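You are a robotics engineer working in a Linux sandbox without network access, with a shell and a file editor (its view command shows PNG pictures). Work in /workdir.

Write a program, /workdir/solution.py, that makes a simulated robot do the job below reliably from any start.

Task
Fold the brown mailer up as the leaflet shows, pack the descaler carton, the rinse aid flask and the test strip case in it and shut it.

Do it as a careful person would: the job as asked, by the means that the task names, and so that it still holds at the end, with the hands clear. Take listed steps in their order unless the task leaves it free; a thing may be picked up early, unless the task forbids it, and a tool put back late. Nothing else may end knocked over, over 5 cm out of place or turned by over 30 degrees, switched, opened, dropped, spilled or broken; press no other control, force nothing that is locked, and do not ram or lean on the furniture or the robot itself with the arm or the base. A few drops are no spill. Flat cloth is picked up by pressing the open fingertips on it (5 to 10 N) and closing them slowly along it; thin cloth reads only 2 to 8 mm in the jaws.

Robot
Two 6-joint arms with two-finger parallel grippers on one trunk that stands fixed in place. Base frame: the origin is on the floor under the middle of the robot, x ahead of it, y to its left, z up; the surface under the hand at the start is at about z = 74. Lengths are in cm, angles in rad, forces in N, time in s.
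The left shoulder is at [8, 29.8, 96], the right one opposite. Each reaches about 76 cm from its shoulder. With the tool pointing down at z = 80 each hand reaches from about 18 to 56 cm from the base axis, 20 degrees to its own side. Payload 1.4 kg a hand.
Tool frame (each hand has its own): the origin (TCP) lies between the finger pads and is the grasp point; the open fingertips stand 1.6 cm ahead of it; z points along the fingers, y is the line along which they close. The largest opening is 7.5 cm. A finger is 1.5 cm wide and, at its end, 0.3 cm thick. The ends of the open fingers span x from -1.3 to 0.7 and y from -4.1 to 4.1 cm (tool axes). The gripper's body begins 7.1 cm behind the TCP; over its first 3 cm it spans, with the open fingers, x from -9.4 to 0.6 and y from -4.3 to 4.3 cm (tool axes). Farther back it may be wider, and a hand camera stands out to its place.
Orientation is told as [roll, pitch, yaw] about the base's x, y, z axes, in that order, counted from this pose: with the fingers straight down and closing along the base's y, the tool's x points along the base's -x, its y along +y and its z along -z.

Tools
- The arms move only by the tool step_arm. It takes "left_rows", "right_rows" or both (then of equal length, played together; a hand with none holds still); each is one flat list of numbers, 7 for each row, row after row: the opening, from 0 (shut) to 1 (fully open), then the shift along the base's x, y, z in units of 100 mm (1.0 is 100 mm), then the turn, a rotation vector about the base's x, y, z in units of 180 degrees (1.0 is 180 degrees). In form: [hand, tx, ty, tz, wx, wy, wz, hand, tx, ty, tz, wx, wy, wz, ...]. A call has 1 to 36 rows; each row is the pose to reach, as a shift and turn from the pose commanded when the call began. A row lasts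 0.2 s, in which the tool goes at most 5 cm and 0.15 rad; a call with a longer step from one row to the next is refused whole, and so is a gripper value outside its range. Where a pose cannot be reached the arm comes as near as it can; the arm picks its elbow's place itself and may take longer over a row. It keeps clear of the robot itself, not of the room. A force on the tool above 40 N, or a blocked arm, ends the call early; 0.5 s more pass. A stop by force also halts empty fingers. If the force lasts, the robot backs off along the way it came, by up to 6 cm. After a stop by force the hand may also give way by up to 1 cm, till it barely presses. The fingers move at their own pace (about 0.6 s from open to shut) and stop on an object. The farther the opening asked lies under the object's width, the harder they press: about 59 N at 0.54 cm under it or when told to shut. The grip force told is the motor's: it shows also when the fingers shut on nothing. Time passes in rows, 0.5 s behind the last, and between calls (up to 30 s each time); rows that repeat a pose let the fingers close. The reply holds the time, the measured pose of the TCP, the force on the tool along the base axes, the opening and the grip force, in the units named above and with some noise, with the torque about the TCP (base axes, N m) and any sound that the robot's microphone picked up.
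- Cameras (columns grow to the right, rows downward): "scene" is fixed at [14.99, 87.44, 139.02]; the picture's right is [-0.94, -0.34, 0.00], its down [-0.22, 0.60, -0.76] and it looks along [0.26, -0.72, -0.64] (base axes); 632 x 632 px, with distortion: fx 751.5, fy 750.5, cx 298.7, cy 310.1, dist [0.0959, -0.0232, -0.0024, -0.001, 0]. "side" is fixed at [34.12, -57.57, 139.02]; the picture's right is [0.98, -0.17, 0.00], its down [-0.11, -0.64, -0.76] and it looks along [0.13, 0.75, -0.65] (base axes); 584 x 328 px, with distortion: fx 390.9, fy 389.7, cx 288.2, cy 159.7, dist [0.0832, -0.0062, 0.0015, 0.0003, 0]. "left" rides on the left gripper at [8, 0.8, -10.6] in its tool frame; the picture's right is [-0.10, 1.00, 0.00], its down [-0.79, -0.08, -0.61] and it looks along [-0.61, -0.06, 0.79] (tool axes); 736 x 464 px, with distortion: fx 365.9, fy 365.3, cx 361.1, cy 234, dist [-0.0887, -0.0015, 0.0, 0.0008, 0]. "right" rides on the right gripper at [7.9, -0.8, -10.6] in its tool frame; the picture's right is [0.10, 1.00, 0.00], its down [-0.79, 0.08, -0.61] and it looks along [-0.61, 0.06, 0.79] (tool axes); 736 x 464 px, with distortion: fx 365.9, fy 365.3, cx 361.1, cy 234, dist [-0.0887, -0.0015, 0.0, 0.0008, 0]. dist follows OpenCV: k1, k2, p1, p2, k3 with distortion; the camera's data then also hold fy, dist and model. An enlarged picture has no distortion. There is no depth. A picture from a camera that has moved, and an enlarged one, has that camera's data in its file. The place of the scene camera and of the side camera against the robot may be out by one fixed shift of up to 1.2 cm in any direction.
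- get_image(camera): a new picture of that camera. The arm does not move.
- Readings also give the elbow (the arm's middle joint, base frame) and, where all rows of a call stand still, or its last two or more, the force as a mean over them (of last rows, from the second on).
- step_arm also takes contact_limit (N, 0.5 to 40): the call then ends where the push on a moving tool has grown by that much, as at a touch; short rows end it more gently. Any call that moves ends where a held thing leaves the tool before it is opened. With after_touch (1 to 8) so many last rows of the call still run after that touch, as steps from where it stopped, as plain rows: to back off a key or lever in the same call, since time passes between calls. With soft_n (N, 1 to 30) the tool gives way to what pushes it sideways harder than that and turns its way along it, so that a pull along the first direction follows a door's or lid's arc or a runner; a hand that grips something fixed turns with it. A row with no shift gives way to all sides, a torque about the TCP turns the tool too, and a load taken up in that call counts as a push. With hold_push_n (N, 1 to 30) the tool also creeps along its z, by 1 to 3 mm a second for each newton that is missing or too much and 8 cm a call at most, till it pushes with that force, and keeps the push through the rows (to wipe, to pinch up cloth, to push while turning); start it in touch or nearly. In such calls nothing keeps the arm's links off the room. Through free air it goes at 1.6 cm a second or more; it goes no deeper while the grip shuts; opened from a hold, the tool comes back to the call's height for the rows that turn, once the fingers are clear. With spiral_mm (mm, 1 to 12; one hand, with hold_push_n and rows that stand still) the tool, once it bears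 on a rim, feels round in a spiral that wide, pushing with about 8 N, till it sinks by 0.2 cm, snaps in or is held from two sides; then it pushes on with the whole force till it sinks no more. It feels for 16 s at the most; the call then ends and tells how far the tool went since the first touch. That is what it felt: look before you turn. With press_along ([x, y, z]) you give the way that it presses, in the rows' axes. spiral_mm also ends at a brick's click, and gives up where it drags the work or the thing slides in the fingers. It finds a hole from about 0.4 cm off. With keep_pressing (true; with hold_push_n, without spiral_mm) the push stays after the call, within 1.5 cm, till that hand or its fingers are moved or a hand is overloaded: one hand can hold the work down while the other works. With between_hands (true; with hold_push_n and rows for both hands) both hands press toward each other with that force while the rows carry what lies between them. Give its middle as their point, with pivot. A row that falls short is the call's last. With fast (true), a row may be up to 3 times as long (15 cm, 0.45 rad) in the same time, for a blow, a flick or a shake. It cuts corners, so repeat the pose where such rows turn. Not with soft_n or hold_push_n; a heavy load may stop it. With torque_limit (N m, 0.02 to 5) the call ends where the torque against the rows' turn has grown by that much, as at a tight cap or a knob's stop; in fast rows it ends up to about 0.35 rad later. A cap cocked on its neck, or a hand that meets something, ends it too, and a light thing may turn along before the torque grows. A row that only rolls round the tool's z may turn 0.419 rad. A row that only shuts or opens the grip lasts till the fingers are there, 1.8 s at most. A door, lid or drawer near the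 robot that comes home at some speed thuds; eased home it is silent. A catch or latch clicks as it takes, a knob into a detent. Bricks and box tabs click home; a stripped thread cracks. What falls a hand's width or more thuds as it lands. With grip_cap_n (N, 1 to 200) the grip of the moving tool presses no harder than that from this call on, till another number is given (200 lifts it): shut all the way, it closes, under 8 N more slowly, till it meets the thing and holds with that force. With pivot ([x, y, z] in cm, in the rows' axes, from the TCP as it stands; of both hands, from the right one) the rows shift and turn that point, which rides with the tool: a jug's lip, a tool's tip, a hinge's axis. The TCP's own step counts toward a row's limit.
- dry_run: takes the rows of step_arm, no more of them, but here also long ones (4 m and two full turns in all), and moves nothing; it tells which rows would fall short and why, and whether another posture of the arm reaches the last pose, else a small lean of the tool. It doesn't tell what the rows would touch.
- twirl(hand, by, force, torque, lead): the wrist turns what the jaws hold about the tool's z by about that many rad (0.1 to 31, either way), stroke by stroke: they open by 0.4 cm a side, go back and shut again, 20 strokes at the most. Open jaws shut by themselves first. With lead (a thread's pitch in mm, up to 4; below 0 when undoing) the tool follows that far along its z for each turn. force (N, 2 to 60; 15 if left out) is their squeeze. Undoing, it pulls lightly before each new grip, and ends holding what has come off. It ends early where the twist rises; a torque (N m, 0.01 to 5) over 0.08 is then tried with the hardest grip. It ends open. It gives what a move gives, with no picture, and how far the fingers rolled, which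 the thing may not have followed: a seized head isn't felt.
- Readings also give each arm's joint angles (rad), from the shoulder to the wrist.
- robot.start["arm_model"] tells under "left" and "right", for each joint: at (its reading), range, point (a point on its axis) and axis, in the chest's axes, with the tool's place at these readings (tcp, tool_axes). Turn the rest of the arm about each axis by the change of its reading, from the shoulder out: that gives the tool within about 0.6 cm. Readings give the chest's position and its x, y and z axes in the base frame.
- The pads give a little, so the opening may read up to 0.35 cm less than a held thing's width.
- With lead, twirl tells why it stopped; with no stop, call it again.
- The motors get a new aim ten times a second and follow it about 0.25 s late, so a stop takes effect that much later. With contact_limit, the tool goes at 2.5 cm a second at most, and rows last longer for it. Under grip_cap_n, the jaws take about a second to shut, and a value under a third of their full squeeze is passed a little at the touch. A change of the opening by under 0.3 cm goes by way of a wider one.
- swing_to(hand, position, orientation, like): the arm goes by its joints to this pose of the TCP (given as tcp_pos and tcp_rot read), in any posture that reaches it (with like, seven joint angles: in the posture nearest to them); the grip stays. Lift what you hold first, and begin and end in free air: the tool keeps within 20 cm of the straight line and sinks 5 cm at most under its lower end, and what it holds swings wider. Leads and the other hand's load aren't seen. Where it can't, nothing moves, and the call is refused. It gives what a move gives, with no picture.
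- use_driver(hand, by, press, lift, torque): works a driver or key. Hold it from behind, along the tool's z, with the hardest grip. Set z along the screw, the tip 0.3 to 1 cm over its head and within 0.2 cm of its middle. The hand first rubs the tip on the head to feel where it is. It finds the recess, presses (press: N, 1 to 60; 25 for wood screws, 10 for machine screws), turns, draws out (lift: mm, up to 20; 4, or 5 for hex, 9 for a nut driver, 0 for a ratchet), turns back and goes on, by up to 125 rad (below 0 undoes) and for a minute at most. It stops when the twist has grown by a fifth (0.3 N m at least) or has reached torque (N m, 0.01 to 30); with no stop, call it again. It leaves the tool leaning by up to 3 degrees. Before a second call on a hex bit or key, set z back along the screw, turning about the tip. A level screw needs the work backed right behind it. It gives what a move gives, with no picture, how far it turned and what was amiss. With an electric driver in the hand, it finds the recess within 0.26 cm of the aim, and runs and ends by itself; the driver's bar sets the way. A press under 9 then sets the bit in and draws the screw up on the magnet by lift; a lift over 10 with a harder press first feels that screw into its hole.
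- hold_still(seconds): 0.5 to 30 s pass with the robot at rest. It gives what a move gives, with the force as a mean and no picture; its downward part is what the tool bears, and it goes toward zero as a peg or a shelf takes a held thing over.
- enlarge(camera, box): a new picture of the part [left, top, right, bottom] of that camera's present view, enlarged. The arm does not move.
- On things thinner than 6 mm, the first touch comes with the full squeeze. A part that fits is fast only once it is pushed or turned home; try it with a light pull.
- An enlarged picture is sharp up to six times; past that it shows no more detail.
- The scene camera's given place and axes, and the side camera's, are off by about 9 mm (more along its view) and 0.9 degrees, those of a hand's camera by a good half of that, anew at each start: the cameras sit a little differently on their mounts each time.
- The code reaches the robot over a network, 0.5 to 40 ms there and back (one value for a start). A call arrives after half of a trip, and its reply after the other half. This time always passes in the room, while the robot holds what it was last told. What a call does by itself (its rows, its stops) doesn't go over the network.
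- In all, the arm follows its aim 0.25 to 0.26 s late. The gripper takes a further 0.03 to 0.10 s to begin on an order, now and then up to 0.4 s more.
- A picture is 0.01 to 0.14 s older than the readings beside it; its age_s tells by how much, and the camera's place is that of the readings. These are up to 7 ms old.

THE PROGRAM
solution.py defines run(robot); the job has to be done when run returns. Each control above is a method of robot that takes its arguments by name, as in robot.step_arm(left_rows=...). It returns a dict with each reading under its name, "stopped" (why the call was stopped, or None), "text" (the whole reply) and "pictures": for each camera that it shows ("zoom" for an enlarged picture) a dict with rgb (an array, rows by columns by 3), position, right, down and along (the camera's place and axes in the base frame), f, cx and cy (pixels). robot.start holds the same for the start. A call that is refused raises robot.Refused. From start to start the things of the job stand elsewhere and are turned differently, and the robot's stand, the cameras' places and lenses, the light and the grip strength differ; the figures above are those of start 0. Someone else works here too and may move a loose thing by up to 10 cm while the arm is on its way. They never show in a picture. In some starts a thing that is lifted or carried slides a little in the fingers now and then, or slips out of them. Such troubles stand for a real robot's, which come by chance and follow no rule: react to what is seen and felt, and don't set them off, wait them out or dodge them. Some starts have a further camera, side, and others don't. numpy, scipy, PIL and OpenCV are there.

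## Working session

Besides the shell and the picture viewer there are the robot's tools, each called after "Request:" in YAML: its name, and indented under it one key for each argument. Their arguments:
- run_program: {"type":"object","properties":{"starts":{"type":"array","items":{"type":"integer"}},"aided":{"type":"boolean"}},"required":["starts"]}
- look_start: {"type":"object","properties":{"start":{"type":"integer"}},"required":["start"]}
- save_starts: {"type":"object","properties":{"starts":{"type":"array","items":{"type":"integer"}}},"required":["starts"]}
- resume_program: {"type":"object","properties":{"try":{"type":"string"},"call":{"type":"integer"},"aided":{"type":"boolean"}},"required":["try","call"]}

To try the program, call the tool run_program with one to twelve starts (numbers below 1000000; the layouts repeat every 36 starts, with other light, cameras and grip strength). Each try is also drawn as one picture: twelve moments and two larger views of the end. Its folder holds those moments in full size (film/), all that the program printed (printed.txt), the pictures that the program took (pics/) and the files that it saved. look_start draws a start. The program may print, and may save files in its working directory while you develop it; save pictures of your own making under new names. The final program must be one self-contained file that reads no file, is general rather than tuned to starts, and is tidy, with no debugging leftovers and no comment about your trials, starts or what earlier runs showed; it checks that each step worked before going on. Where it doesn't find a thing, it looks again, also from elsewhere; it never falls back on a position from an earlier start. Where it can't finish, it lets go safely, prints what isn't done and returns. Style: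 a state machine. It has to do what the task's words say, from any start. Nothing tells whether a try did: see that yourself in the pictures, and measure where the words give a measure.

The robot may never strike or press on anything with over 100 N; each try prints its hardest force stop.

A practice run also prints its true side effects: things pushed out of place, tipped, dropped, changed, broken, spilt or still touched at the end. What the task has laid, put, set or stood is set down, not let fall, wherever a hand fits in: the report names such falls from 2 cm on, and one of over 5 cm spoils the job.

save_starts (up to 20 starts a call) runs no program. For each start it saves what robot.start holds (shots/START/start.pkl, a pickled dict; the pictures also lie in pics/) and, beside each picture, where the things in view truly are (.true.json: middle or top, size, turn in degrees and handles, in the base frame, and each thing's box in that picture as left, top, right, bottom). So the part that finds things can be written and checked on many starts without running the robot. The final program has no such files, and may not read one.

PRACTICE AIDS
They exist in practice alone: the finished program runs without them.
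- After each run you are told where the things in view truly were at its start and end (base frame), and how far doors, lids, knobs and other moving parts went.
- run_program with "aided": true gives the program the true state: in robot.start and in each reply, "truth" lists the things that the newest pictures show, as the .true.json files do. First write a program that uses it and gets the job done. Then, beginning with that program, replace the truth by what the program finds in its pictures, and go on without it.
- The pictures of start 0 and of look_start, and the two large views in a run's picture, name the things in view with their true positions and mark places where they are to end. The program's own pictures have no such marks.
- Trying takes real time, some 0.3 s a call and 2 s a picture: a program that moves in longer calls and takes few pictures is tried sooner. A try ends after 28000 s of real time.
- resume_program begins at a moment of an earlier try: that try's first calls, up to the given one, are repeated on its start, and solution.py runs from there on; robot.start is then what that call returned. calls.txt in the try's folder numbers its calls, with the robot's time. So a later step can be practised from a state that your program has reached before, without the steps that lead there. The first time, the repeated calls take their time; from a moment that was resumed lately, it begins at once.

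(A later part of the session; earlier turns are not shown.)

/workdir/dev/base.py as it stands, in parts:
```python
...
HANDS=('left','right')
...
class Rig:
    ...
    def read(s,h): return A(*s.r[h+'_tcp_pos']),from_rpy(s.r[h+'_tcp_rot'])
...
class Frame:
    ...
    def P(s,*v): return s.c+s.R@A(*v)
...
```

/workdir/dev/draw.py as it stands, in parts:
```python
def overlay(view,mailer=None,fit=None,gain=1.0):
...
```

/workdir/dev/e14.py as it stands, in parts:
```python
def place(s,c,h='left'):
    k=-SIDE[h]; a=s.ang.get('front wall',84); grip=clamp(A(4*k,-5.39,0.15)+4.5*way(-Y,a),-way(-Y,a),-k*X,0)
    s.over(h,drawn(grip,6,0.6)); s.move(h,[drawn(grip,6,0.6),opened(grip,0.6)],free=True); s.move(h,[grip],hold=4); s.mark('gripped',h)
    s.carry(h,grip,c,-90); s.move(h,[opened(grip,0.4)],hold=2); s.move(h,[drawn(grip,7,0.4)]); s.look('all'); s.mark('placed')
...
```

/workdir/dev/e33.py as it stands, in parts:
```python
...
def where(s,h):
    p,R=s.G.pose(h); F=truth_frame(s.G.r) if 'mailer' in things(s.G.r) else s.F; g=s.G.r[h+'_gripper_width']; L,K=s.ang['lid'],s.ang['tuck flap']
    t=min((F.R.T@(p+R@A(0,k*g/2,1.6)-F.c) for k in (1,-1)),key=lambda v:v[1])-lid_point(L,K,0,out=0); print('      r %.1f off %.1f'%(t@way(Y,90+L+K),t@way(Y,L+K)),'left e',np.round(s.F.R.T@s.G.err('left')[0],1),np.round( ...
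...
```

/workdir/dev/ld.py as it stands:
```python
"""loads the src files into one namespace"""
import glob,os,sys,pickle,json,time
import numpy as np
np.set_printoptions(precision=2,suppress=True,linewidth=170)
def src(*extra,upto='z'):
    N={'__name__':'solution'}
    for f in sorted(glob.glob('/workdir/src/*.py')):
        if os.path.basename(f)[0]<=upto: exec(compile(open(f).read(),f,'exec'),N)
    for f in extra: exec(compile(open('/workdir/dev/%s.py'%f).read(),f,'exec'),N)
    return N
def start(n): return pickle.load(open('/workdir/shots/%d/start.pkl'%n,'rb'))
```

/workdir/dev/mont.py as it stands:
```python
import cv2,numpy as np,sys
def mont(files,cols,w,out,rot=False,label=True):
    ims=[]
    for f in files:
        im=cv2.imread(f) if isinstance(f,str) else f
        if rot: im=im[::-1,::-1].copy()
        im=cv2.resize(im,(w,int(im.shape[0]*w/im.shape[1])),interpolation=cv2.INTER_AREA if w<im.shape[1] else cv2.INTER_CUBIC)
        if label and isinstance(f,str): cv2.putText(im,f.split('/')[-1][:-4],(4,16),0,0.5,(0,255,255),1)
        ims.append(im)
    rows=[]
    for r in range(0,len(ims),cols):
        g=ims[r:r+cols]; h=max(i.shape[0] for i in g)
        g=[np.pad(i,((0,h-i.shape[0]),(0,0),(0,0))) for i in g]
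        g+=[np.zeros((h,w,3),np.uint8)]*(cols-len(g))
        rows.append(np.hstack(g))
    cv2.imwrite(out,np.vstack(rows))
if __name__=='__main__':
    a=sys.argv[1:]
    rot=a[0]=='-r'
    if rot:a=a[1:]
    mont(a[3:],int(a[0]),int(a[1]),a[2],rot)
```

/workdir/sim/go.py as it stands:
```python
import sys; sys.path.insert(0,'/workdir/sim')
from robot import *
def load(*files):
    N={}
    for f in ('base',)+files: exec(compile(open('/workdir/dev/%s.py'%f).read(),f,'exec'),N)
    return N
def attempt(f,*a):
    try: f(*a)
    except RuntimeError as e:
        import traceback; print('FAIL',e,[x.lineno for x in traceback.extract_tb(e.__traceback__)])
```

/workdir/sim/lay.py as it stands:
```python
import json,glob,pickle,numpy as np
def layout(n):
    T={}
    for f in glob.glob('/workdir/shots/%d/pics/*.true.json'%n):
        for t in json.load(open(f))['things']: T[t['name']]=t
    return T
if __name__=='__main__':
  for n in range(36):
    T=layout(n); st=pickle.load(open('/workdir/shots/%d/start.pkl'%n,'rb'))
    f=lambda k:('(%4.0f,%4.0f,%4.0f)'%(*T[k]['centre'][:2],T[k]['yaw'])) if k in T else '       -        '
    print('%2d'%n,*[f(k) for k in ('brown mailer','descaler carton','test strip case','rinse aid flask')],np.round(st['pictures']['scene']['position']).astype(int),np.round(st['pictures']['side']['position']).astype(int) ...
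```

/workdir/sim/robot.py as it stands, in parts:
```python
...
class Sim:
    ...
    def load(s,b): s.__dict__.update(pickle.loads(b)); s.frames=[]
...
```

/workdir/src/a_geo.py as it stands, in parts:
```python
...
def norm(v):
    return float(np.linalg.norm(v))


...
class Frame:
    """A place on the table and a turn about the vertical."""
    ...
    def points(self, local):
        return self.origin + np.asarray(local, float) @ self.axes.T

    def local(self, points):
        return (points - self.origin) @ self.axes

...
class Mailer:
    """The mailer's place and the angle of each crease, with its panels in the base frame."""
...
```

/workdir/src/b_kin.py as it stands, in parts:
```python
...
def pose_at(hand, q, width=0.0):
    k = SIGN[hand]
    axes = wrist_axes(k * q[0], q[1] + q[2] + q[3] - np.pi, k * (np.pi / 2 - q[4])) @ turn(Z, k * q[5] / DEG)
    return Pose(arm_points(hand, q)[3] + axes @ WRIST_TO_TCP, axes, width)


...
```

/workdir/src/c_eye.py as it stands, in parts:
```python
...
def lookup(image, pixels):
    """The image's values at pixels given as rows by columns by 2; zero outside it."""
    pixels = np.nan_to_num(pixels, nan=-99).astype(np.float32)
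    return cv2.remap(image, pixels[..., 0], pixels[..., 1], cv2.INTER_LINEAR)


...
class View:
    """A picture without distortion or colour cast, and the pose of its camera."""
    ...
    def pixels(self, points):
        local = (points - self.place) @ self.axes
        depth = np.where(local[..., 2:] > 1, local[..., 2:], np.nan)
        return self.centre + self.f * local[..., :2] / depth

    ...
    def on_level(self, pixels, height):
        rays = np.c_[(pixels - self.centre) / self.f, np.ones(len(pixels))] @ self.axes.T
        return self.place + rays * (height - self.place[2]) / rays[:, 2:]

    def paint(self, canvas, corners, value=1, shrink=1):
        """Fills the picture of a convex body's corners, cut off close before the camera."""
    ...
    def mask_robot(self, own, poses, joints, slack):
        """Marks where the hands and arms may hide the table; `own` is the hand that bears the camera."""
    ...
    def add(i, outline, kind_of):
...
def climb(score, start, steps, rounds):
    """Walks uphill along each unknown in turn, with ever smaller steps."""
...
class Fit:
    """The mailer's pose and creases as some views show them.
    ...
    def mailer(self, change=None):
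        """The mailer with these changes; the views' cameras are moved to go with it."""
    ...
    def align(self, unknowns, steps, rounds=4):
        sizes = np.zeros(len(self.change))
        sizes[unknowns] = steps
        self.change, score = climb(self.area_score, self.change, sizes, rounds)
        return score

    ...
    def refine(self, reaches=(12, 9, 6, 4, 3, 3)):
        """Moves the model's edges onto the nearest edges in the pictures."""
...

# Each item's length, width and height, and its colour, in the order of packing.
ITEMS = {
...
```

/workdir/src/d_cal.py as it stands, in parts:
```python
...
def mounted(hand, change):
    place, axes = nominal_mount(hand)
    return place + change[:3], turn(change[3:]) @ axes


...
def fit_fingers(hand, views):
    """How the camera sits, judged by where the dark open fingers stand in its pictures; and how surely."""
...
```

View /workdir/view/a.png

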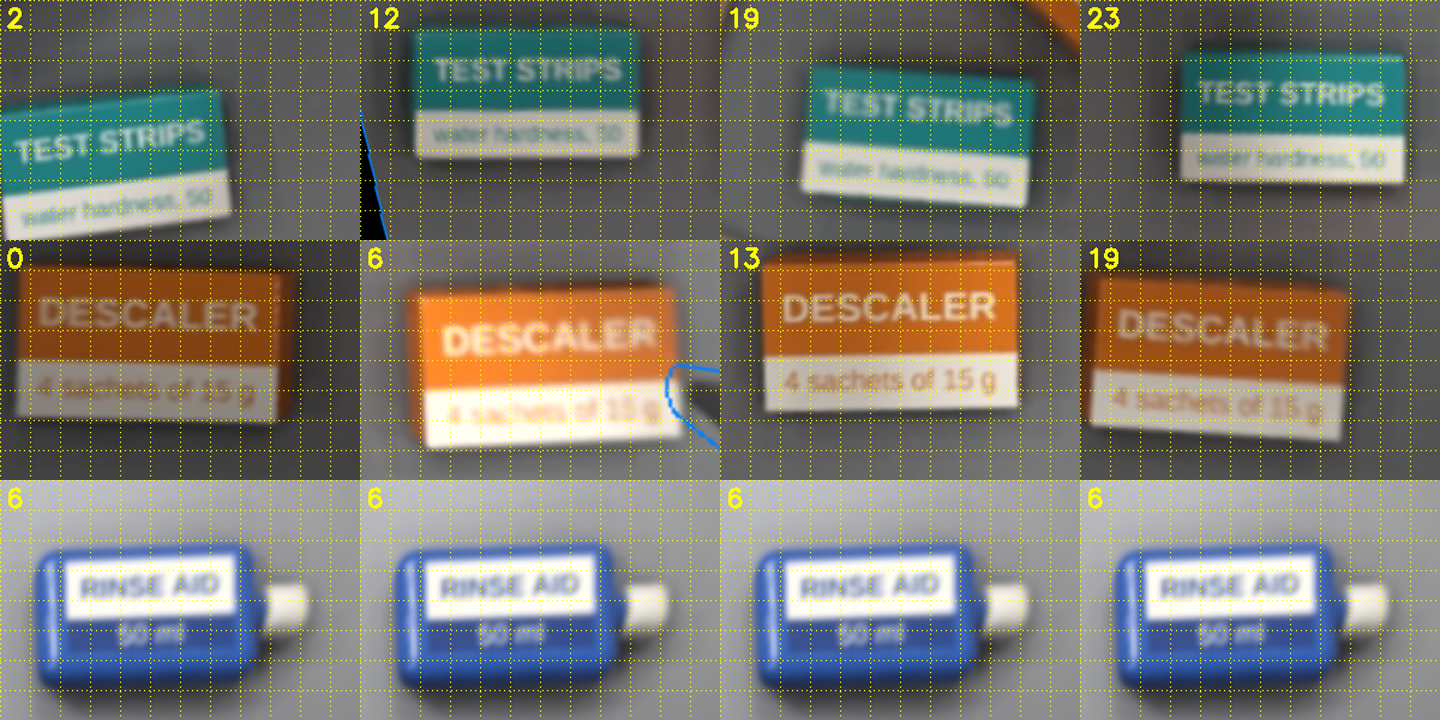

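```bash
cd /workdir; python3 - <<'E'
s=open('src/c_eye.py').read()
i=s.index("# Each item's length")
s=s[:i]+'''# In the order of packing: the size of each item's coloured body, its colour, and its white
# label as half its length and where it begins and ends across the top.
ITEMS = {
    'test strip case': (vec(7.6, 4.4, 1.6), vec(-0.63, -0.64), (3.8, -2.2, -0.6)),
    'descaler carton': (vec(8.5, 5.0, 1.8), vec(1.1, 0.49), (4.25, -2.5, -0.65)),
    'rinse aid flask': (vec(7.2, 4.5, 1.9), vec(-0.82, -0.33), (2.85, 0.1, 2.0)),
}
BLOCK = np.array(list(product((-0.5, 0.5), (-0.5, 0.5), (0, 1))))


def item_corners(name, frame, floor=0.0):
    return frame.points(BLOCK * ITEMS[name][0] + floor * Z)


def item_colour(view, name):
    """From 0 to 1, how well each pixel has the item's colour."""
    colour = ITEMS[name][1].astype(np.float32)
    depth = view.chroma @ colour / (colour @ colour)
    astray = np.abs(view.chroma @ (colour[::-1] * (1, -1)).astype(np.float32)) / (colour @ colour)
    least = 0.6 if colour[0] > 0 else 0.35
    return np.clip((depth - least) / 0.15, 0, 1) * np.clip(2 - astray / (0.03 + 0.07 * np.abs(depth)), 0, 1) * view.inside


def patches_of(view, colour, floor):
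    """Rough places of the patches of a colour that have about the size of an item."""
    patches = cv2.morphologyEx((colour > 0.5).astype(np.uint8), cv2.MORPH_CLOSE, np.ones((5, 5)))
    _, _, sizes, middles = cv2.connectedComponentsWithStats(patches)
    places = view.on_level(middles[1:], TABLE + floor + 1.4)
    areas = sizes[1:, 4] * (np.linalg.norm(places - view.place, axis=1) / view.f) ** 2
    return [place for area, place in zip(areas, places) if 4 < area < 70 and 12 < place[0] < 85
            and abs(place[1]) < 60 and (place - view.place) @ view.axes[:, 2] > 0]


def fit_item(view, name, colour, near, floor):
    """The item's frame near a rough place, how well it fits the picture, and the share of it in plain view."""
    size, _, (half, start, end) = ITEMS[name]
    label = np.array([(x, y, floor + size[2]) for x in (-half, half) for y in (start, end)])
    scale = view.f / norm(near - view.place)
    left, top = np.maximum(view.pixels(near) - 9 * scale, 0).astype(int)
    window = np.s_[top:top + int(18 * scale), left:left + int(18 * scale)]
    lettering = cv2.getStructuringElement(cv2.MORPH_ELLIPSE, (2 * int(0.35 * scale) + 1,) * 2)
    colour = cv2.morphologyEx(colour[window].astype(np.float32), cv2.MORPH_CLOSE, lettering)
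    evidence = colour - (1 - colour) * view.clear[window]

    def coloured(values):
        frame, canvas = Frame(*values), np.zeros(view.card.shape, np.uint8)
        view.paint(canvas, item_corners(name, frame, floor))
        view.paint(canvas, frame.points(label), 0)
        return canvas[window]

    def score(values):
        canvas = coloured(values)
        return cv2.mean(evidence, canvas)[0] * cv2.countNonZero(canvas)

    starts = [(*Frame(*near[:2], yaw).points(0.3 * (start + end) * Y)[:2], yaw) for yaw in range(0, 360, 15)]
    starts.sort(key=score)
    values, _ = max((climb(score, first, (0.8, 0.8, 10), 4) for first in starts[-3:]), key=lambda result: result[1])
    frame, canvas = Frame(*values), coloured(values)
    agreement = (colour * canvas).sum() / max(np.maximum(colour, canvas * view.clear[window]).sum(), 1)
    spots = frame.points(np.array(list(product(np.linspace(-0.6, 0.6, 5), (-0.6, 0, 0.6), (1,)))) * size + floor * Z)
    return frame, agreement, lookup(view.clear, view.pixels(spots)[None]).mean()


def find_item(view, name, floor=0.0):
    """The frame of the patch that looks most like the item, and from 0 to 1 how well it was seen."""
    colour = item_colour(view, name)
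    fits = [fit_item(view, name, colour, place, floor) for place in patches_of(view, colour, floor)]
    return max(((frame, agreement * shown) for frame, agreement, shown in fits if agreement > 0.5),
               key=lambda each: each[1], default=(None, 0.0))


'''
open('src/c_eye.py','w').write(s)
E
cat > /tmp/a.py <<'E'
from ld import *
from lay import layout
from mont import mont
N=src('draw'); globals().update({k:v for k,v in N.items() if k[0]!='_'})
ims=[]; E={}; t=time.time()
for n in range(36):
    st=start(n); T=layout(n); m=T['brown mailer']; F=Frame(*m['centre'][:2],m['yaw'])
    q={h:np.delete(st[h+'_joint angles'],2) for h in HANDS}; P={h:pose_at(h,q[h],7.5) for h in HANDS}; seen=set()
    for h in (*HANDS,'scene'):
        v=View(st['pictures'][h])
        if h in HANDS: c,_=fit_fingers(h,[v]); p,a=mounted(h,c); v.place,v.axes=P[h].place+P[h].axes@p,P[h].axes@a
        v.mask_robot(h,P,q,4)
        f=Fit([v],Mailer(F),[0]*3,[0]*17,[1.5,1.5,1,3,3,4]); f.align([20,21,22,25],[1,1,1,3]); f.refine(); f.mailer()
        for nm in ITEMS:
            G,sn=find_item(v,nm); tr=T[nm]
            if G is None: continue
            e=Frame(*tr['centre'][:2],tr['yaw']).local(G.origin)+(0.9*('flask' in nm),0,0); ey=(G.yaw-tr['yaw']+90)%180-90; false=norm(e)>5
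            if false: print('false',n,h,nm,G.origin,round(sn,2))
            else: E.setdefault((nm,h=='scene'),[]).append((*e[:2],ey,sn)); seen.add(nm)
            if (false or sn>0.6 and (abs(e[0])>0.9 or abs(e[1])>0.6 or abs(ey)>7) and h!='scene') and len(ims)<24:
                    im=overlay(v); px=v.pixels(item_corners(nm,G)); cv2.polylines(im,[cv2.convexHull(px.astype(np.int32))],True,(0,0,255)); c=np.clip(px.mean(0).astype(int),0,np.array(im.shape[1::-1])-1); im=np.pad(im,((60,60),(60,60),(0,0)))[c[1]:c[1]+120,c[0]:c[0]+120]
                    ims.append(label(cv2.resize(im,(240,240)),'%d %.1f %.1f %.0f %.2f'%(n,e[0],e[1],ey,sn)))
    if len(seen)<3: print(n,'unseen',set(ITEMS)-seen)
for nm,e in E.items():
    e=np.array(e); g=e[e[:,3]>0.6]; print(nm,len(e),len(g),g.mean(0),g.std(0),abs(g).max(0))
print(time.time()-t); mont(ims,6,240,'view/a.png')
E
sim/run /tmp/a.py
```

```text
false 2 scene rinse aid flask [ 55.84 -40.4   74.  ] 0.55
false 3 right rinse aid flask [ 50.63 -45.86  74.  ] 0.55
false 4 right rinse aid flask [ 62.08 -52.75  74.  ] 0.33
false 5 left rinse aid flask [ 66.66 -55.36  74.  ] 0.61
false 5 scene rinse aid flask [ 65.55 -55.79  74.  ] 0.58
false 6 right rinse aid flask [ 56.03 -34.43  74.  ] 0.53
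false 6 scene rinse aid flask [ 51.33 -36.68  74.  ] 0.22
false 7 right rinse aid flask [ 56.14 -39.57  74.  ] 0.53
false 8 right rinse aid flask [ 51.37 -50.16  74.  ] 0.47
8 unseen {'rinse aid flask'}
false 11 right rinse aid flask [ 55.92 -45.03  74.  ] 0.52
false 12 right rinse aid flask [ 61.53 -49.07  74.  ] 0.42
false 15 right rinse aid flask [ 56.9  -45.59  74.  ] 0.53
false 17 right rinse aid flask [ 66.07 -44.1   74.  ] 0.56
false 20 right rinse aid flask [ 66.65 -54.11  74.  ] 0.27
false 21 left rinse aid flask [ 60.23 -52.36  74.  ] 0.28
21 unseen {'rinse aid flask'}
false 23 right rinse aid flask [ 55.53 -43.9   74.  ] 0.35
false 24 right rinse aid flask [ 57.2  -54.36  74.  ] 0.27
false 24 scene rinse aid flask [ 57.78 -54.5   74.  ] 0.21
false 25 right rinse aid flask [ 55.34 -49.87  74.  ] 0.54
25 unseen {'rinse aid flask'}
false 29 left rinse aid flask [ 59.13 -41.73  74.  ] 0.11
false 29 right rinse aid flask [ 61.33 -38.82  74.  ] 0.28
false 31 right rinse aid flask [ 51.52 -55.85  74.  ] 0.15
false 32 right rinse aid flask [ 50.5  -39.72  74.  ] 0.55
false 33 right rinse aid flask [ 56.71 -54.99  74.  ] 0.53
false 34 left rinse aid flask [ 66.29 -44.83  74.  ] 0.61
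false 34 right rinse aid flask [ 67.09 -44.06  74.  ] 0.29
('test strip case', False) 55 34 [ 0.05 -0.09  0.24  0.78] [0.28 0.24 2.1  0.08] [0.67 0.53 5.5  0.92]
('rinse aid flask', False) 36 20 [ 0.11 -0.09  0.39  0.7 ] [0.31 0.31 3.34 0.05] [ 0.74  0.89 10.    0.8 ]
('descaler carton', False) 50 30 [-0.01 -0.    0.    0.77] [0.2  0.17 1.18 0.08] [0.53 0.3  3.25 0.93]
('test strip case', True) 34 27 [ 0.06 -0.07 -0.35  0.76] [0.2  0.22 2.35 0.08] [0.39 0.53 5.   0.88]
('descaler carton', True) 30 16 [-0.01  0.15 -0.06  0.79] [0.15 0.61 1.91 0.08] [0.35 2.39 3.5  0.91]
('rinse aid flask', True) 28 19 [ 0.14 -0.18 -0.12  0.75] [0.15 0.27 1.05 0.02] [0.38 0.75 3.   0.79]
14.505118370056152
```

View /workdir/view/a.png

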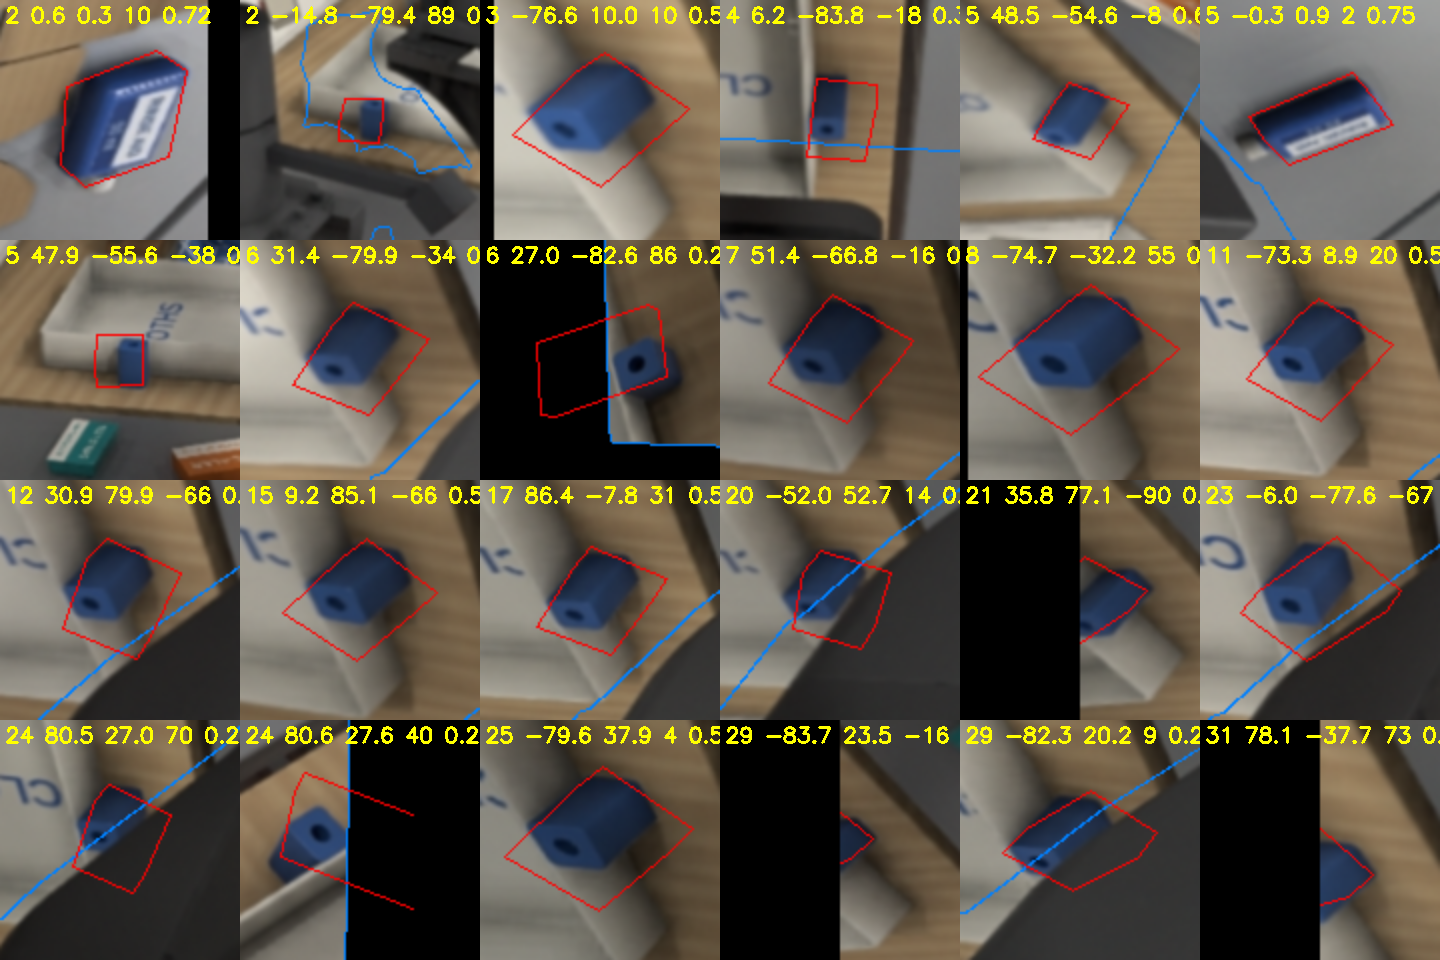

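```bash
cd /workdir; python3 - <<'E'
s=open('src/c_eye.py').read()
s=s.replace('''def find_item(view, name, floor=0.0):
    """The frame of the patch that looks most like the item, and from 0 to 1 how well it was seen."""
    colour = item_colour(view, name)
    fits = [fit_item(view, name, colour, place, floor) for place in patches_of(view, colour, floor)]
''','''def bare_table(view, points):
    """For each point, 1 where the view shows the grey table, -1 where it shows something else, else 0."""
    pixels = view.pixels(points)[None]
    grey = np.abs(lookup(view.chroma, pixels)[0, :, 0]) < 0.08
    return np.where(lookup(view.clear, pixels)[0] > 0.99, 2 * grey - 1, 0)


def on_table(view, place):
    ring = Frame(*place[:2], 0).points([(7 * cos(angle), 7 * sin(angle), 0) for angle in range(0, 360, 10)])
    around = bare_table(view, ring)
    return (around > 0).sum() > 0.6 * (around < 0).sum()


def find_item(view, name, floor=0.0):
    """The frame of the patch that looks most like the item, and from 0 to 1 how well it was seen."""
    colour = item_colour(view, name)
    fits = [fit_item(view, name, colour, place, floor) for place in patches_of(view, colour, floor)
            if floor or on_table(view, place)]
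''')
open('src/c_eye.py','w').write(s)
E
sim/run /tmp/a.py
```

```text
1 unseen {'descaler carton'}
8 unseen {'rinse aid flask'}
11 unseen {'rinse aid flask'}
25 unseen {'rinse aid flask'}
false 29 left rinse aid flask [ 59.13 -41.73  74.  ] 0.11
('test strip case', False) 53 34 [ 0.05 -0.09  0.24  0.78] [0.28 0.24 2.1  0.08] [0.67 0.53 5.5  0.92]
('rinse aid flask', False) 39 19 [ 0.09 -0.11 -0.12  0.7 ] [0.29 0.3  2.58 0.05] [0.74 0.89 7.   0.8 ]
('descaler carton', False) 48 29 [-0.01 -0.   -0.11  0.77] [0.2  0.17 1.03 0.08] [0.53 0.3  2.5  0.93]
('test strip case', True) 33 27 [ 0.06 -0.07 -0.35  0.76] [0.2  0.22 2.35 0.08] [0.39 0.53 5.   0.88]
('descaler carton', True) 26 15 [0.   0.15 0.05 0.78] [0.15 0.63 1.92 0.08] [0.35 2.39 3.5  0.88]
('rinse aid flask', True) 28 19 [ 0.14 -0.18 -0.12  0.75] [0.15 0.27 1.05 0.02] [0.38 0.75 3.   0.79]
12.716933965682983
```

```bash
cd /workdir; python3 - <<'E'
import json
d=json.load(open('shots/20/pics/000_scene.true.json'))
print({k:v for k,v in d.items() if k!='things'})
for t in d['things']:
    if 'goal' in t['name'] or t['name'] in('brown mailer','rinse aid flask','brown mailer lid','brown mailer tuck flap'): print(t)
E
grep -h -o "stopped in row.*" runs/0[2-5]*/printed.txt | sort | uniq -c | sort -rn | head; grep -h -o "out of reach.*" runs/0[1-5]*/printed.txt | head -5; ls runs | tail -3; ls runs/056*; sed -n 1,5p runs/056*/calls.txt; tail -n 5 runs/056*/calls.txt
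```

```text
{'time_s': 0.0}
{'name': 'brown mailer', 'centre': [41.6, -2.1, 74.1], 'size': [19.6, 10.8, 0.3], 'yaw': -83.0, 'tilt': 0, 'foot_top_z': [74.0, 74.3], 'box': [210, 299, 301, 366]}
{'name': 'rinse aid flask', 'centre': [62.6, 20.5, 75.0], 'size': [9.1, 4.6, 2.0], 'yaw': 138.0, 'tilt': 0, 'foot_top_z': [74.0, 76.0], 'box': [299, 245, 341, 266]}
      2 stopped in row 4 (right hand): the held thing left the tool; the commanded pose is now the measured one
      2 stopped in row 3 (right hand): the held thing left the tool; the commanded pose is now the measured one
      2 stopped in row 2 (right hand): the held thing left the tool; the commanded pose is now the measured one
      1 stopped in row 8 (right hand): the held thing left the tool; the commanded pose is now the measured one
      1 stopped in row 8 (left hand): the held thing left the tool; the commanded pose is now the measured one
      1 stopped in row 4 (left hand): the force on the tool passed its limit at 40 N (the readings are from after the stop); the commanded pose is now the measured one
      1 stopped in row 3 (right hand): the force on the tool passed its limit at 41 N (the readings are from after the stop); the commanded pose is now the measured one
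      1 stopped in row 3 (left hand): the held thing left the tool; the commanded pose is now the measured one
      1 stopped in row 2 (left hand): the held thing left the tool; the commanded pose is now the measured one
      1 stopped in row 2 (left hand): the force on the tool passed its limit at 40 N (the readings are from after the stop); the commanded pose is now the measured one
out of reach left [38.24 -7.55 83.6 ] [0.79 1.25 0.43 1.46 1.57 0.91]
out of reach, approached as far as the arm can: row 2 (row 2: the arm would meet the robot's body; short by 1.2 cm and 0.035 rad)
out of reach, approached as far as the arm can: row 2 (row 2: the arm would meet the robot's body; short by 1.3 cm and 0.035 rad)
out of reach %s %s %s'%(h,p,ik(h,p,R)))
out of reach right [ 35.81 -14.56  77.85] [0.59 1.19 1.03 1.67 2.04 1.59]
054_start20
055_start20
056_start20
calls.txt
cp_shut.pkl
film
film.png
pics
printed.txt
solution.py
1 0.8 s step_arm
2 2.1 s step_arm
3 2.8 s step_arm
4 4.5 s step_arm
5 9.4 s step_arm
532 822.9 s hold_still
533 822.9 s get_image
534 822.9 s enlarge
535 823.0 s get_image
536 823.0 s enlarge
```

```bash
cd /workdir; python3 - <<'E'
import json,glob
names=set()
for f in glob.glob('shots/*/pics/*.true.json'):
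    for t in json.load(open(f))['things']: names.add(t['name'])
print(names)
for f in glob.glob('shots/*/pics/*.true.json'):
    g=[t for t in json.load(open(f))['things'] if 'goal' in t['name']]
    if len(g)>=1: print(g); break
import pickle
d=pickle.load(open('data/c20.pkl','rb')); print(type(d),len(d)); x=d[0] if isinstance(d,list) else d; print(type(x),[type(y) for y in x]); 
E
cat dev/v1.py | head -40; cat sim/cal.py | head -50
```

```text
{'brown mailer right wall top', 'descaler carton', 'brown mailer left inner wall', 'cream pot', 'test strip case', 'brown mailer lid', 'brown mailer right lid wing', 'brown mailer left lid wing', 'brown mailer right front ear', 'brown mailer left wall top', 'linen caddy', 'brown mailer back wall', 'brown mailer', 'brown mailer left front ear', 'brown mailer front wall', 'brown mailer right outer wall', 'rinse aid flask', 'brown mailer right back ear', 'brown mailer left back ear', 'brown mailer right inner wall', 'brown mailer tuck flap', 'brown mailer left outer wall', 'brown mailer inside'}
<class 'list'> 53
<class 'dict'> [<class 'str'>, <class 'str'>, <class 'str'>, <class 'str'>, <class 'str'>, <class 'str'>]
HALF=0.15
def mirrored(p,sx=1,sy=1):
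    q=[(sx*x,sy*y) for x,y in p]; return q if sx*sy>0 else q[::-1]
def both(p): return p+mirrored(p,-1)
EAR=[(9.49,5.68),(14.2,5.68),(14.62,6.08),(14.62,10.5),(12.1,11.95),(9.49,12.18)]
WING=[(8.72,12.57),(9.9,12.7),(11.0,13.1),(12.9,14.6),(14.7,16.85),(14.72,19.9),(8.72,22.05)]
PANELS={'base':(None,(0,0),(0,0),both([(9.82,-5.39),(9.82,5.39)])),
 'front wall':('base',(0,-5.39),(-1,0),both([(9.49,-12.3),(9.49,-5.39)])),
 'back wall':('base',(0,5.39),(1,0),both([(9.49,5.39),(9.49,12.3)])),
 'lid':('back wall',(0,12.3),(1,0),both([(8.72,12.3),(8.72,22.76)])),
 'tuck flap':('lid',(0,22.76),(1,0),both([(8.35,22.76),(8.35,26.6),(7.6,28.3),(5.9,29.0)]))}
for nm,k in (('right',1),('left',-1)):
    PANELS[nm+' front ear']=('front wall',(k*9.49,0),(0,-k),mirrored(EAR,k,-1))
    PANELS[nm+' back ear']=('back wall',(k*9.49,0),(0,-k),mirrored(EAR,k))
    PANELS[nm+' lid wing']=('lid',(k*8.72,0),(0,-k),mirrored(WING,k))
    PANELS[nm+' outer wall']=('base',(k*9.82,0),(0,-k),mirrored([(9.82,-5.5),(16.73,-5.5),(16.73,5.5),(9.82,5.5)],k))
    PANELS[nm+' wall top']=(nm+' outer wall',(k*16.73,0),(0,-k),mirrored([(16.73,-5.13),(17.41,-5.13),(17.41,5.13),(16.73,5.13)],k))
    PANELS[nm+' inner wall']=(nm+' wall top',(k*17.41,0),(0,-k),mirrored([(17.41,-5.13),(24.3,-4.82),(24.3,4.82),(17.41,5.13)],k))
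NAMES=list(PANELS)
def edge_points(gap=0.45):
    out=[]
    def add(i,poly,skip):
        for a,b in zip(poly,poly[1:]+poly[:1]):
            a,b=A(*a),A(*b); L=np.linalg.norm(b-a); t=(b-a)/L; n=max(1,int(L/gap))
            for u in (np.arange(n)+0.5)/n:
                p=a+(b-a)*u
                if not skip(p,A(t[1],-t[0])): out.append((i,*p,t[1],-t[0]))
    polys=[np.array(v[3],np.float32) for v in PANELS.values()]
    for i,(n,v) in enumerate(PANELS.items()):
        kin=[j for j,m in enumerate(NAMES) if m==v[0] or PANELS[m][0]==n]
        add(i,v[3],lambda p,o:any(cv2.pointPolygonTest(polys[j],tuple(p+0.05*o),False)>0 for j in kin) or (n=='front wall' and abs(p[0])<1.2) or ('inner' in n and abs(o[0])>0.9 and 1.5<abs(p[1])<4.1))
    for sx in (1,-1):
        for sy in (1,-1): add(0,mirrored([(9.1,1.7),(9.1,3.95),(9.55,3.95),(9.55,1.7)],sx,sy),lambda p,o:False)
    out=np.array(out); return out[:,0].astype(int),out[:,1:3],out[:,3:5]
E_PANEL,E_AT,E_OUT=edge_points()
def panel_frames(angle):
    R=np.empty((len(NAMES),3,3)); t=np.empty((len(NAMES),3)); R[0]=np.eye(3); t[0]=(0,0,HALF)
    for i,n in enumerate(NAMES[1:],1):
        par,pv,ax,_=PANELS[n]; j=NAMES.index(par); pv=A(*pv,0); Q=cv2.Rodrigues(A(*ax,0)*angle[i]*D)[0]
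        R[i]=R[j]@Q; t[i]=t[j]+R[j]@(pv-Q@pv)
from go import *
import os,sys
from scipy.optimize import least_squares
N=load('v1'); globals().update({k:v for k,v in N.items() if k[0]!='_'})
TR={20:((41.6,-2.1),-83),21:((37.1,1.7),-85)}
def data(n):
    d=pickle.load(open('data/c%d.pkl'%n,'rb')); f='data/c%d_fit.pkl'%n; F=Frame(*TR[n])
    if not os.path.exists(f):
        out=[]
        for e in d:
            k=dict(e['k'],rgb=cv2.imdecode(e['k']['rgb'],1)); kk,x,ni,na,med=fit_camera(in_frame(k,F),np.zeros(len(NAMES))); kk.pop('rgb'); out.append(dict(kk=kk,ni=ni))
        pickle.dump(out,open(f,'wb'))
    return d,pickle.load(open(f,'rb')),F
M=lambda k:np.c_[k['right'],k['down'],k['along']]
def grav(h,q):
    """gravity torques of a rough mass model"""
    a=q[1]; f=q[1]+q[2]-FORE_A; J=jac(h,q,(-3.5,0,-11))
    t=J[2]*0.01*9.8*1.2
    t[1]+=-9.8*(0.264*np.sin(a)*(0.7+1.0+0.8)+0.252*np.sin(f)*(0.5+0.8)); t[2]+=-9.8*0.252*np.sin(f)*(0.5+0.8)
    return -t
if __name__=='__main__':
  for n in (20,21):
    d,fit,F=data(n)
    for mode in ('mount','off','off+sag','off+sag+lash'):
        rows=[]
        for e,f in zip(d,fit):
            if e['tag'].startswith('press') or f['ni']<100: continue
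            h=e['h']; q=np.delete(e['r'][h+'_joint angles'],2); p,R=A(*e['r'][h+'_tcp_pos']),from_rpy(e['r'][h+'_tcp_rot']); qq=ik(h,p,R)
            rows.append((h,qq,R.T@(e['k']['position']-p),R.T@M(e['k']),f['kk'],grav(h,qq),np.sign(ik(h,*e['cmd'])-qq),e['tag']))
        def res(x,show=False):
            out=[]; B=Frame(F.c[:2]+x[:2],F.yaw+x[2])
            for h,q,cp,cR,kk,g,dr,tag in rows:
                o=3+(h=='right')*12; dq=x[o:o+6]*('off' in mode)+('sag' in mode)*x[27:33]*g+('lash' in mode)*x[33:39]*np.tanh(g/0.1)
                p,R=fk(h,q+dq*D); Q=rot(x[o+9:o+12]*D); c=p+R@(cp+x[o+6:o+9]); C=R@Q@cR
                c2=B.c+B.R@kk['position']; C2=B.R@M(kk); tip=cR.T@(A(0,0,1.6)-cp)
                out.append(np.r_[(c+C@tip)-(c2+C2@tip),rvec(C@C2.T)/D*0.25])
            if show: return np.array(out)
            return np.r_[np.ravel(out),x*0.03,x[:2]*1.0,x[2]*0.2]
        x=least_squares(res,np.zeros(39)).x; r=res(x,True)
        print(n,mode,'n',len(rows),'tip rms',r[:,:3].std(0),'max',abs(r[:,:3]).max(),'rot',r[:,3:].std(0)*4)
        if 'sag' in mode: print('  box',x[:3],'L',x[3:15],'\n  R',x[15:27],'\n  sag',x[27:33],'lash',x[33:39])
```

```bash
cd /workdir; python3 - <<'E'
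import json,glob
seen=set()
for f in glob.glob('shots/*/pics/*.true.json')+glob.glob('start0/pics/*.json'):
    d=json.load(open(f))
    for t in d.get('things',[]):
        if t['name'] in('brown mailer inside','cream pot','linen caddy') and t['name'] not in seen: seen.add(t['name']); print(f,t)
    for k in d:
        if k not in('things','time_s') and 'true' in f and k not in seen: seen.add(k); print(k,d[k])
import pickle
d=pickle.load(open('data/c20.pkl','rb')); print([(e['tag'],e['h']) for e in d]); print(d[0].keys(),d[0]['k'].keys())
E
cat sim/go.py
```

```text
shots/3/pics/000_side.true.json {'name': 'brown mailer inside', 'top': [36.6, 4.9, 74.3], 'size': [15.2, 8.1], 'yaw': -19.0}
shots/21/pics/000_side.true.json {'name': 'linen caddy', 'centre': [48.7, -58.5, 76.0], 'size': [39.2, 22.3, 4.0], 'yaw': 0.0, 'tilt': 0, 'foot_top_z': [74.0, 78.0], 'box': [187, 43, 290, 96]}
shots/19/pics/000_side.true.json {'name': 'cream pot', 'centre': [63.3, 66.0, 77.1], 'size': [4.8, 4.6, 5.8], 'yaw': 90.0, 'tilt': 180, 'foot_top_z': [74.2, 80.0], 'box': [251, 73, 260, 87]}
[('air (0, -6, 14) 0 0 0', 'left'), ('air (0, -6, 5) 0 0 0', 'left'), ('air (-12, -6, 8) 0 0 0', 'left'), ('air (-22, 0, 8) 0 0 0', 'left'), ('air (0, -4, 8) 80 0 0', 'left'), ('air (-8, 0, 8) -50 0 0', 'left'), ('air (0, 0, 8) 0 -30 0', 'left'), ('air (0, 0, 8) 0 -55 0', 'left'), ('air (0, 0, 8) 0 0 -28', 'left'), ('air (-6, 0, 8) 0 -30 -28', 'left'), ('air (0, -6, 14) 0 0 0', 'left'), ('near 0 0', 'left'), ('press 0 0 3', 'left'), ('press 0 0 12', 'left'), ('press 0 0 22', 'left'), ('press 0 0 0', 'left'), ('near -45 0', 'left'), ('press -45 0 3', 'left'), ('press -45 0 12', 'left'), ('press -45 0 22', 'left'), ('press -45 0 0', 'left'), ('near 0 -28', 'left'), ('press 0 -28 3', 'left'), ('press 0 -28 12',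 'left'), ('press 0 -28 22', 'left'), ('press 0 -28 0', 'left'), ('air (0, -6, 14) 0 0 0', 'right'), ('air (0, -6, 5) 0 0 0', 'right'), ('air (12, -6, 8) 0 0 0', 'right'), ('air (22, 0, 8) 0 0 0', 'right'), ('air (-5, -4, 8) 0 0 0', 'right'), ('air (0, -4, 8) -80 0 0', 'right'), ('air (8, 0, 8) 50 0 0', 'right'), ('air (0, 0, 8) 0 30 0', 'right'), ('air (0, 0, 8) 0 55 0', 'right'), ('air (0, 0, 8) 0 0 -28', 'right'), ('air (6, 0, 8) 0 30 -28', 'right'), ('air (0, -6, 14) 0 0 0', 'right'), ('near 0 0', 'right'), ('press 0 0 3', 'right'), ('press 0 0 12', 'right'), ('press 0 0 22', 'right'), ('press 0 0 0', 'right'), ('near 45 0', 'right'), ('press 45 0 3', 'right'), ('press 45 0 12', 'right'), ('press 45 0 22', 'right'), ('press 45 0 0', 'right'), ('near 0 -28', 'right'), ('press 0 -28 3', 'right'), ('press 0 -28 12', 'right'), ('press 0 -28 22', 'right'), ('press 0 -28 0', 'right')]
dict_keys(['h', 'tag', 'k', 'r', 'cmd', 'des']) dict_keys(['position', 'right', 'down', 'along', 'f', 'cx', 'cy', 'fy', 'dist', 'model', 'age_s', 'rgb'])
import sys; sys.path.insert(0,'/workdir/sim')
from robot import *
def load(*files):
    N={}
    for f in ('base',)+files: exec(compile(open('/workdir/dev/%s.py'%f).read(),f,'exec'),N)
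    return N
def attempt(f,*a):
    try: f(*a)
    except RuntimeError as e:
        import traceback; print('FAIL',e,[x.lineno for x in traceback.extract_tb(e.__traceback__)])
```

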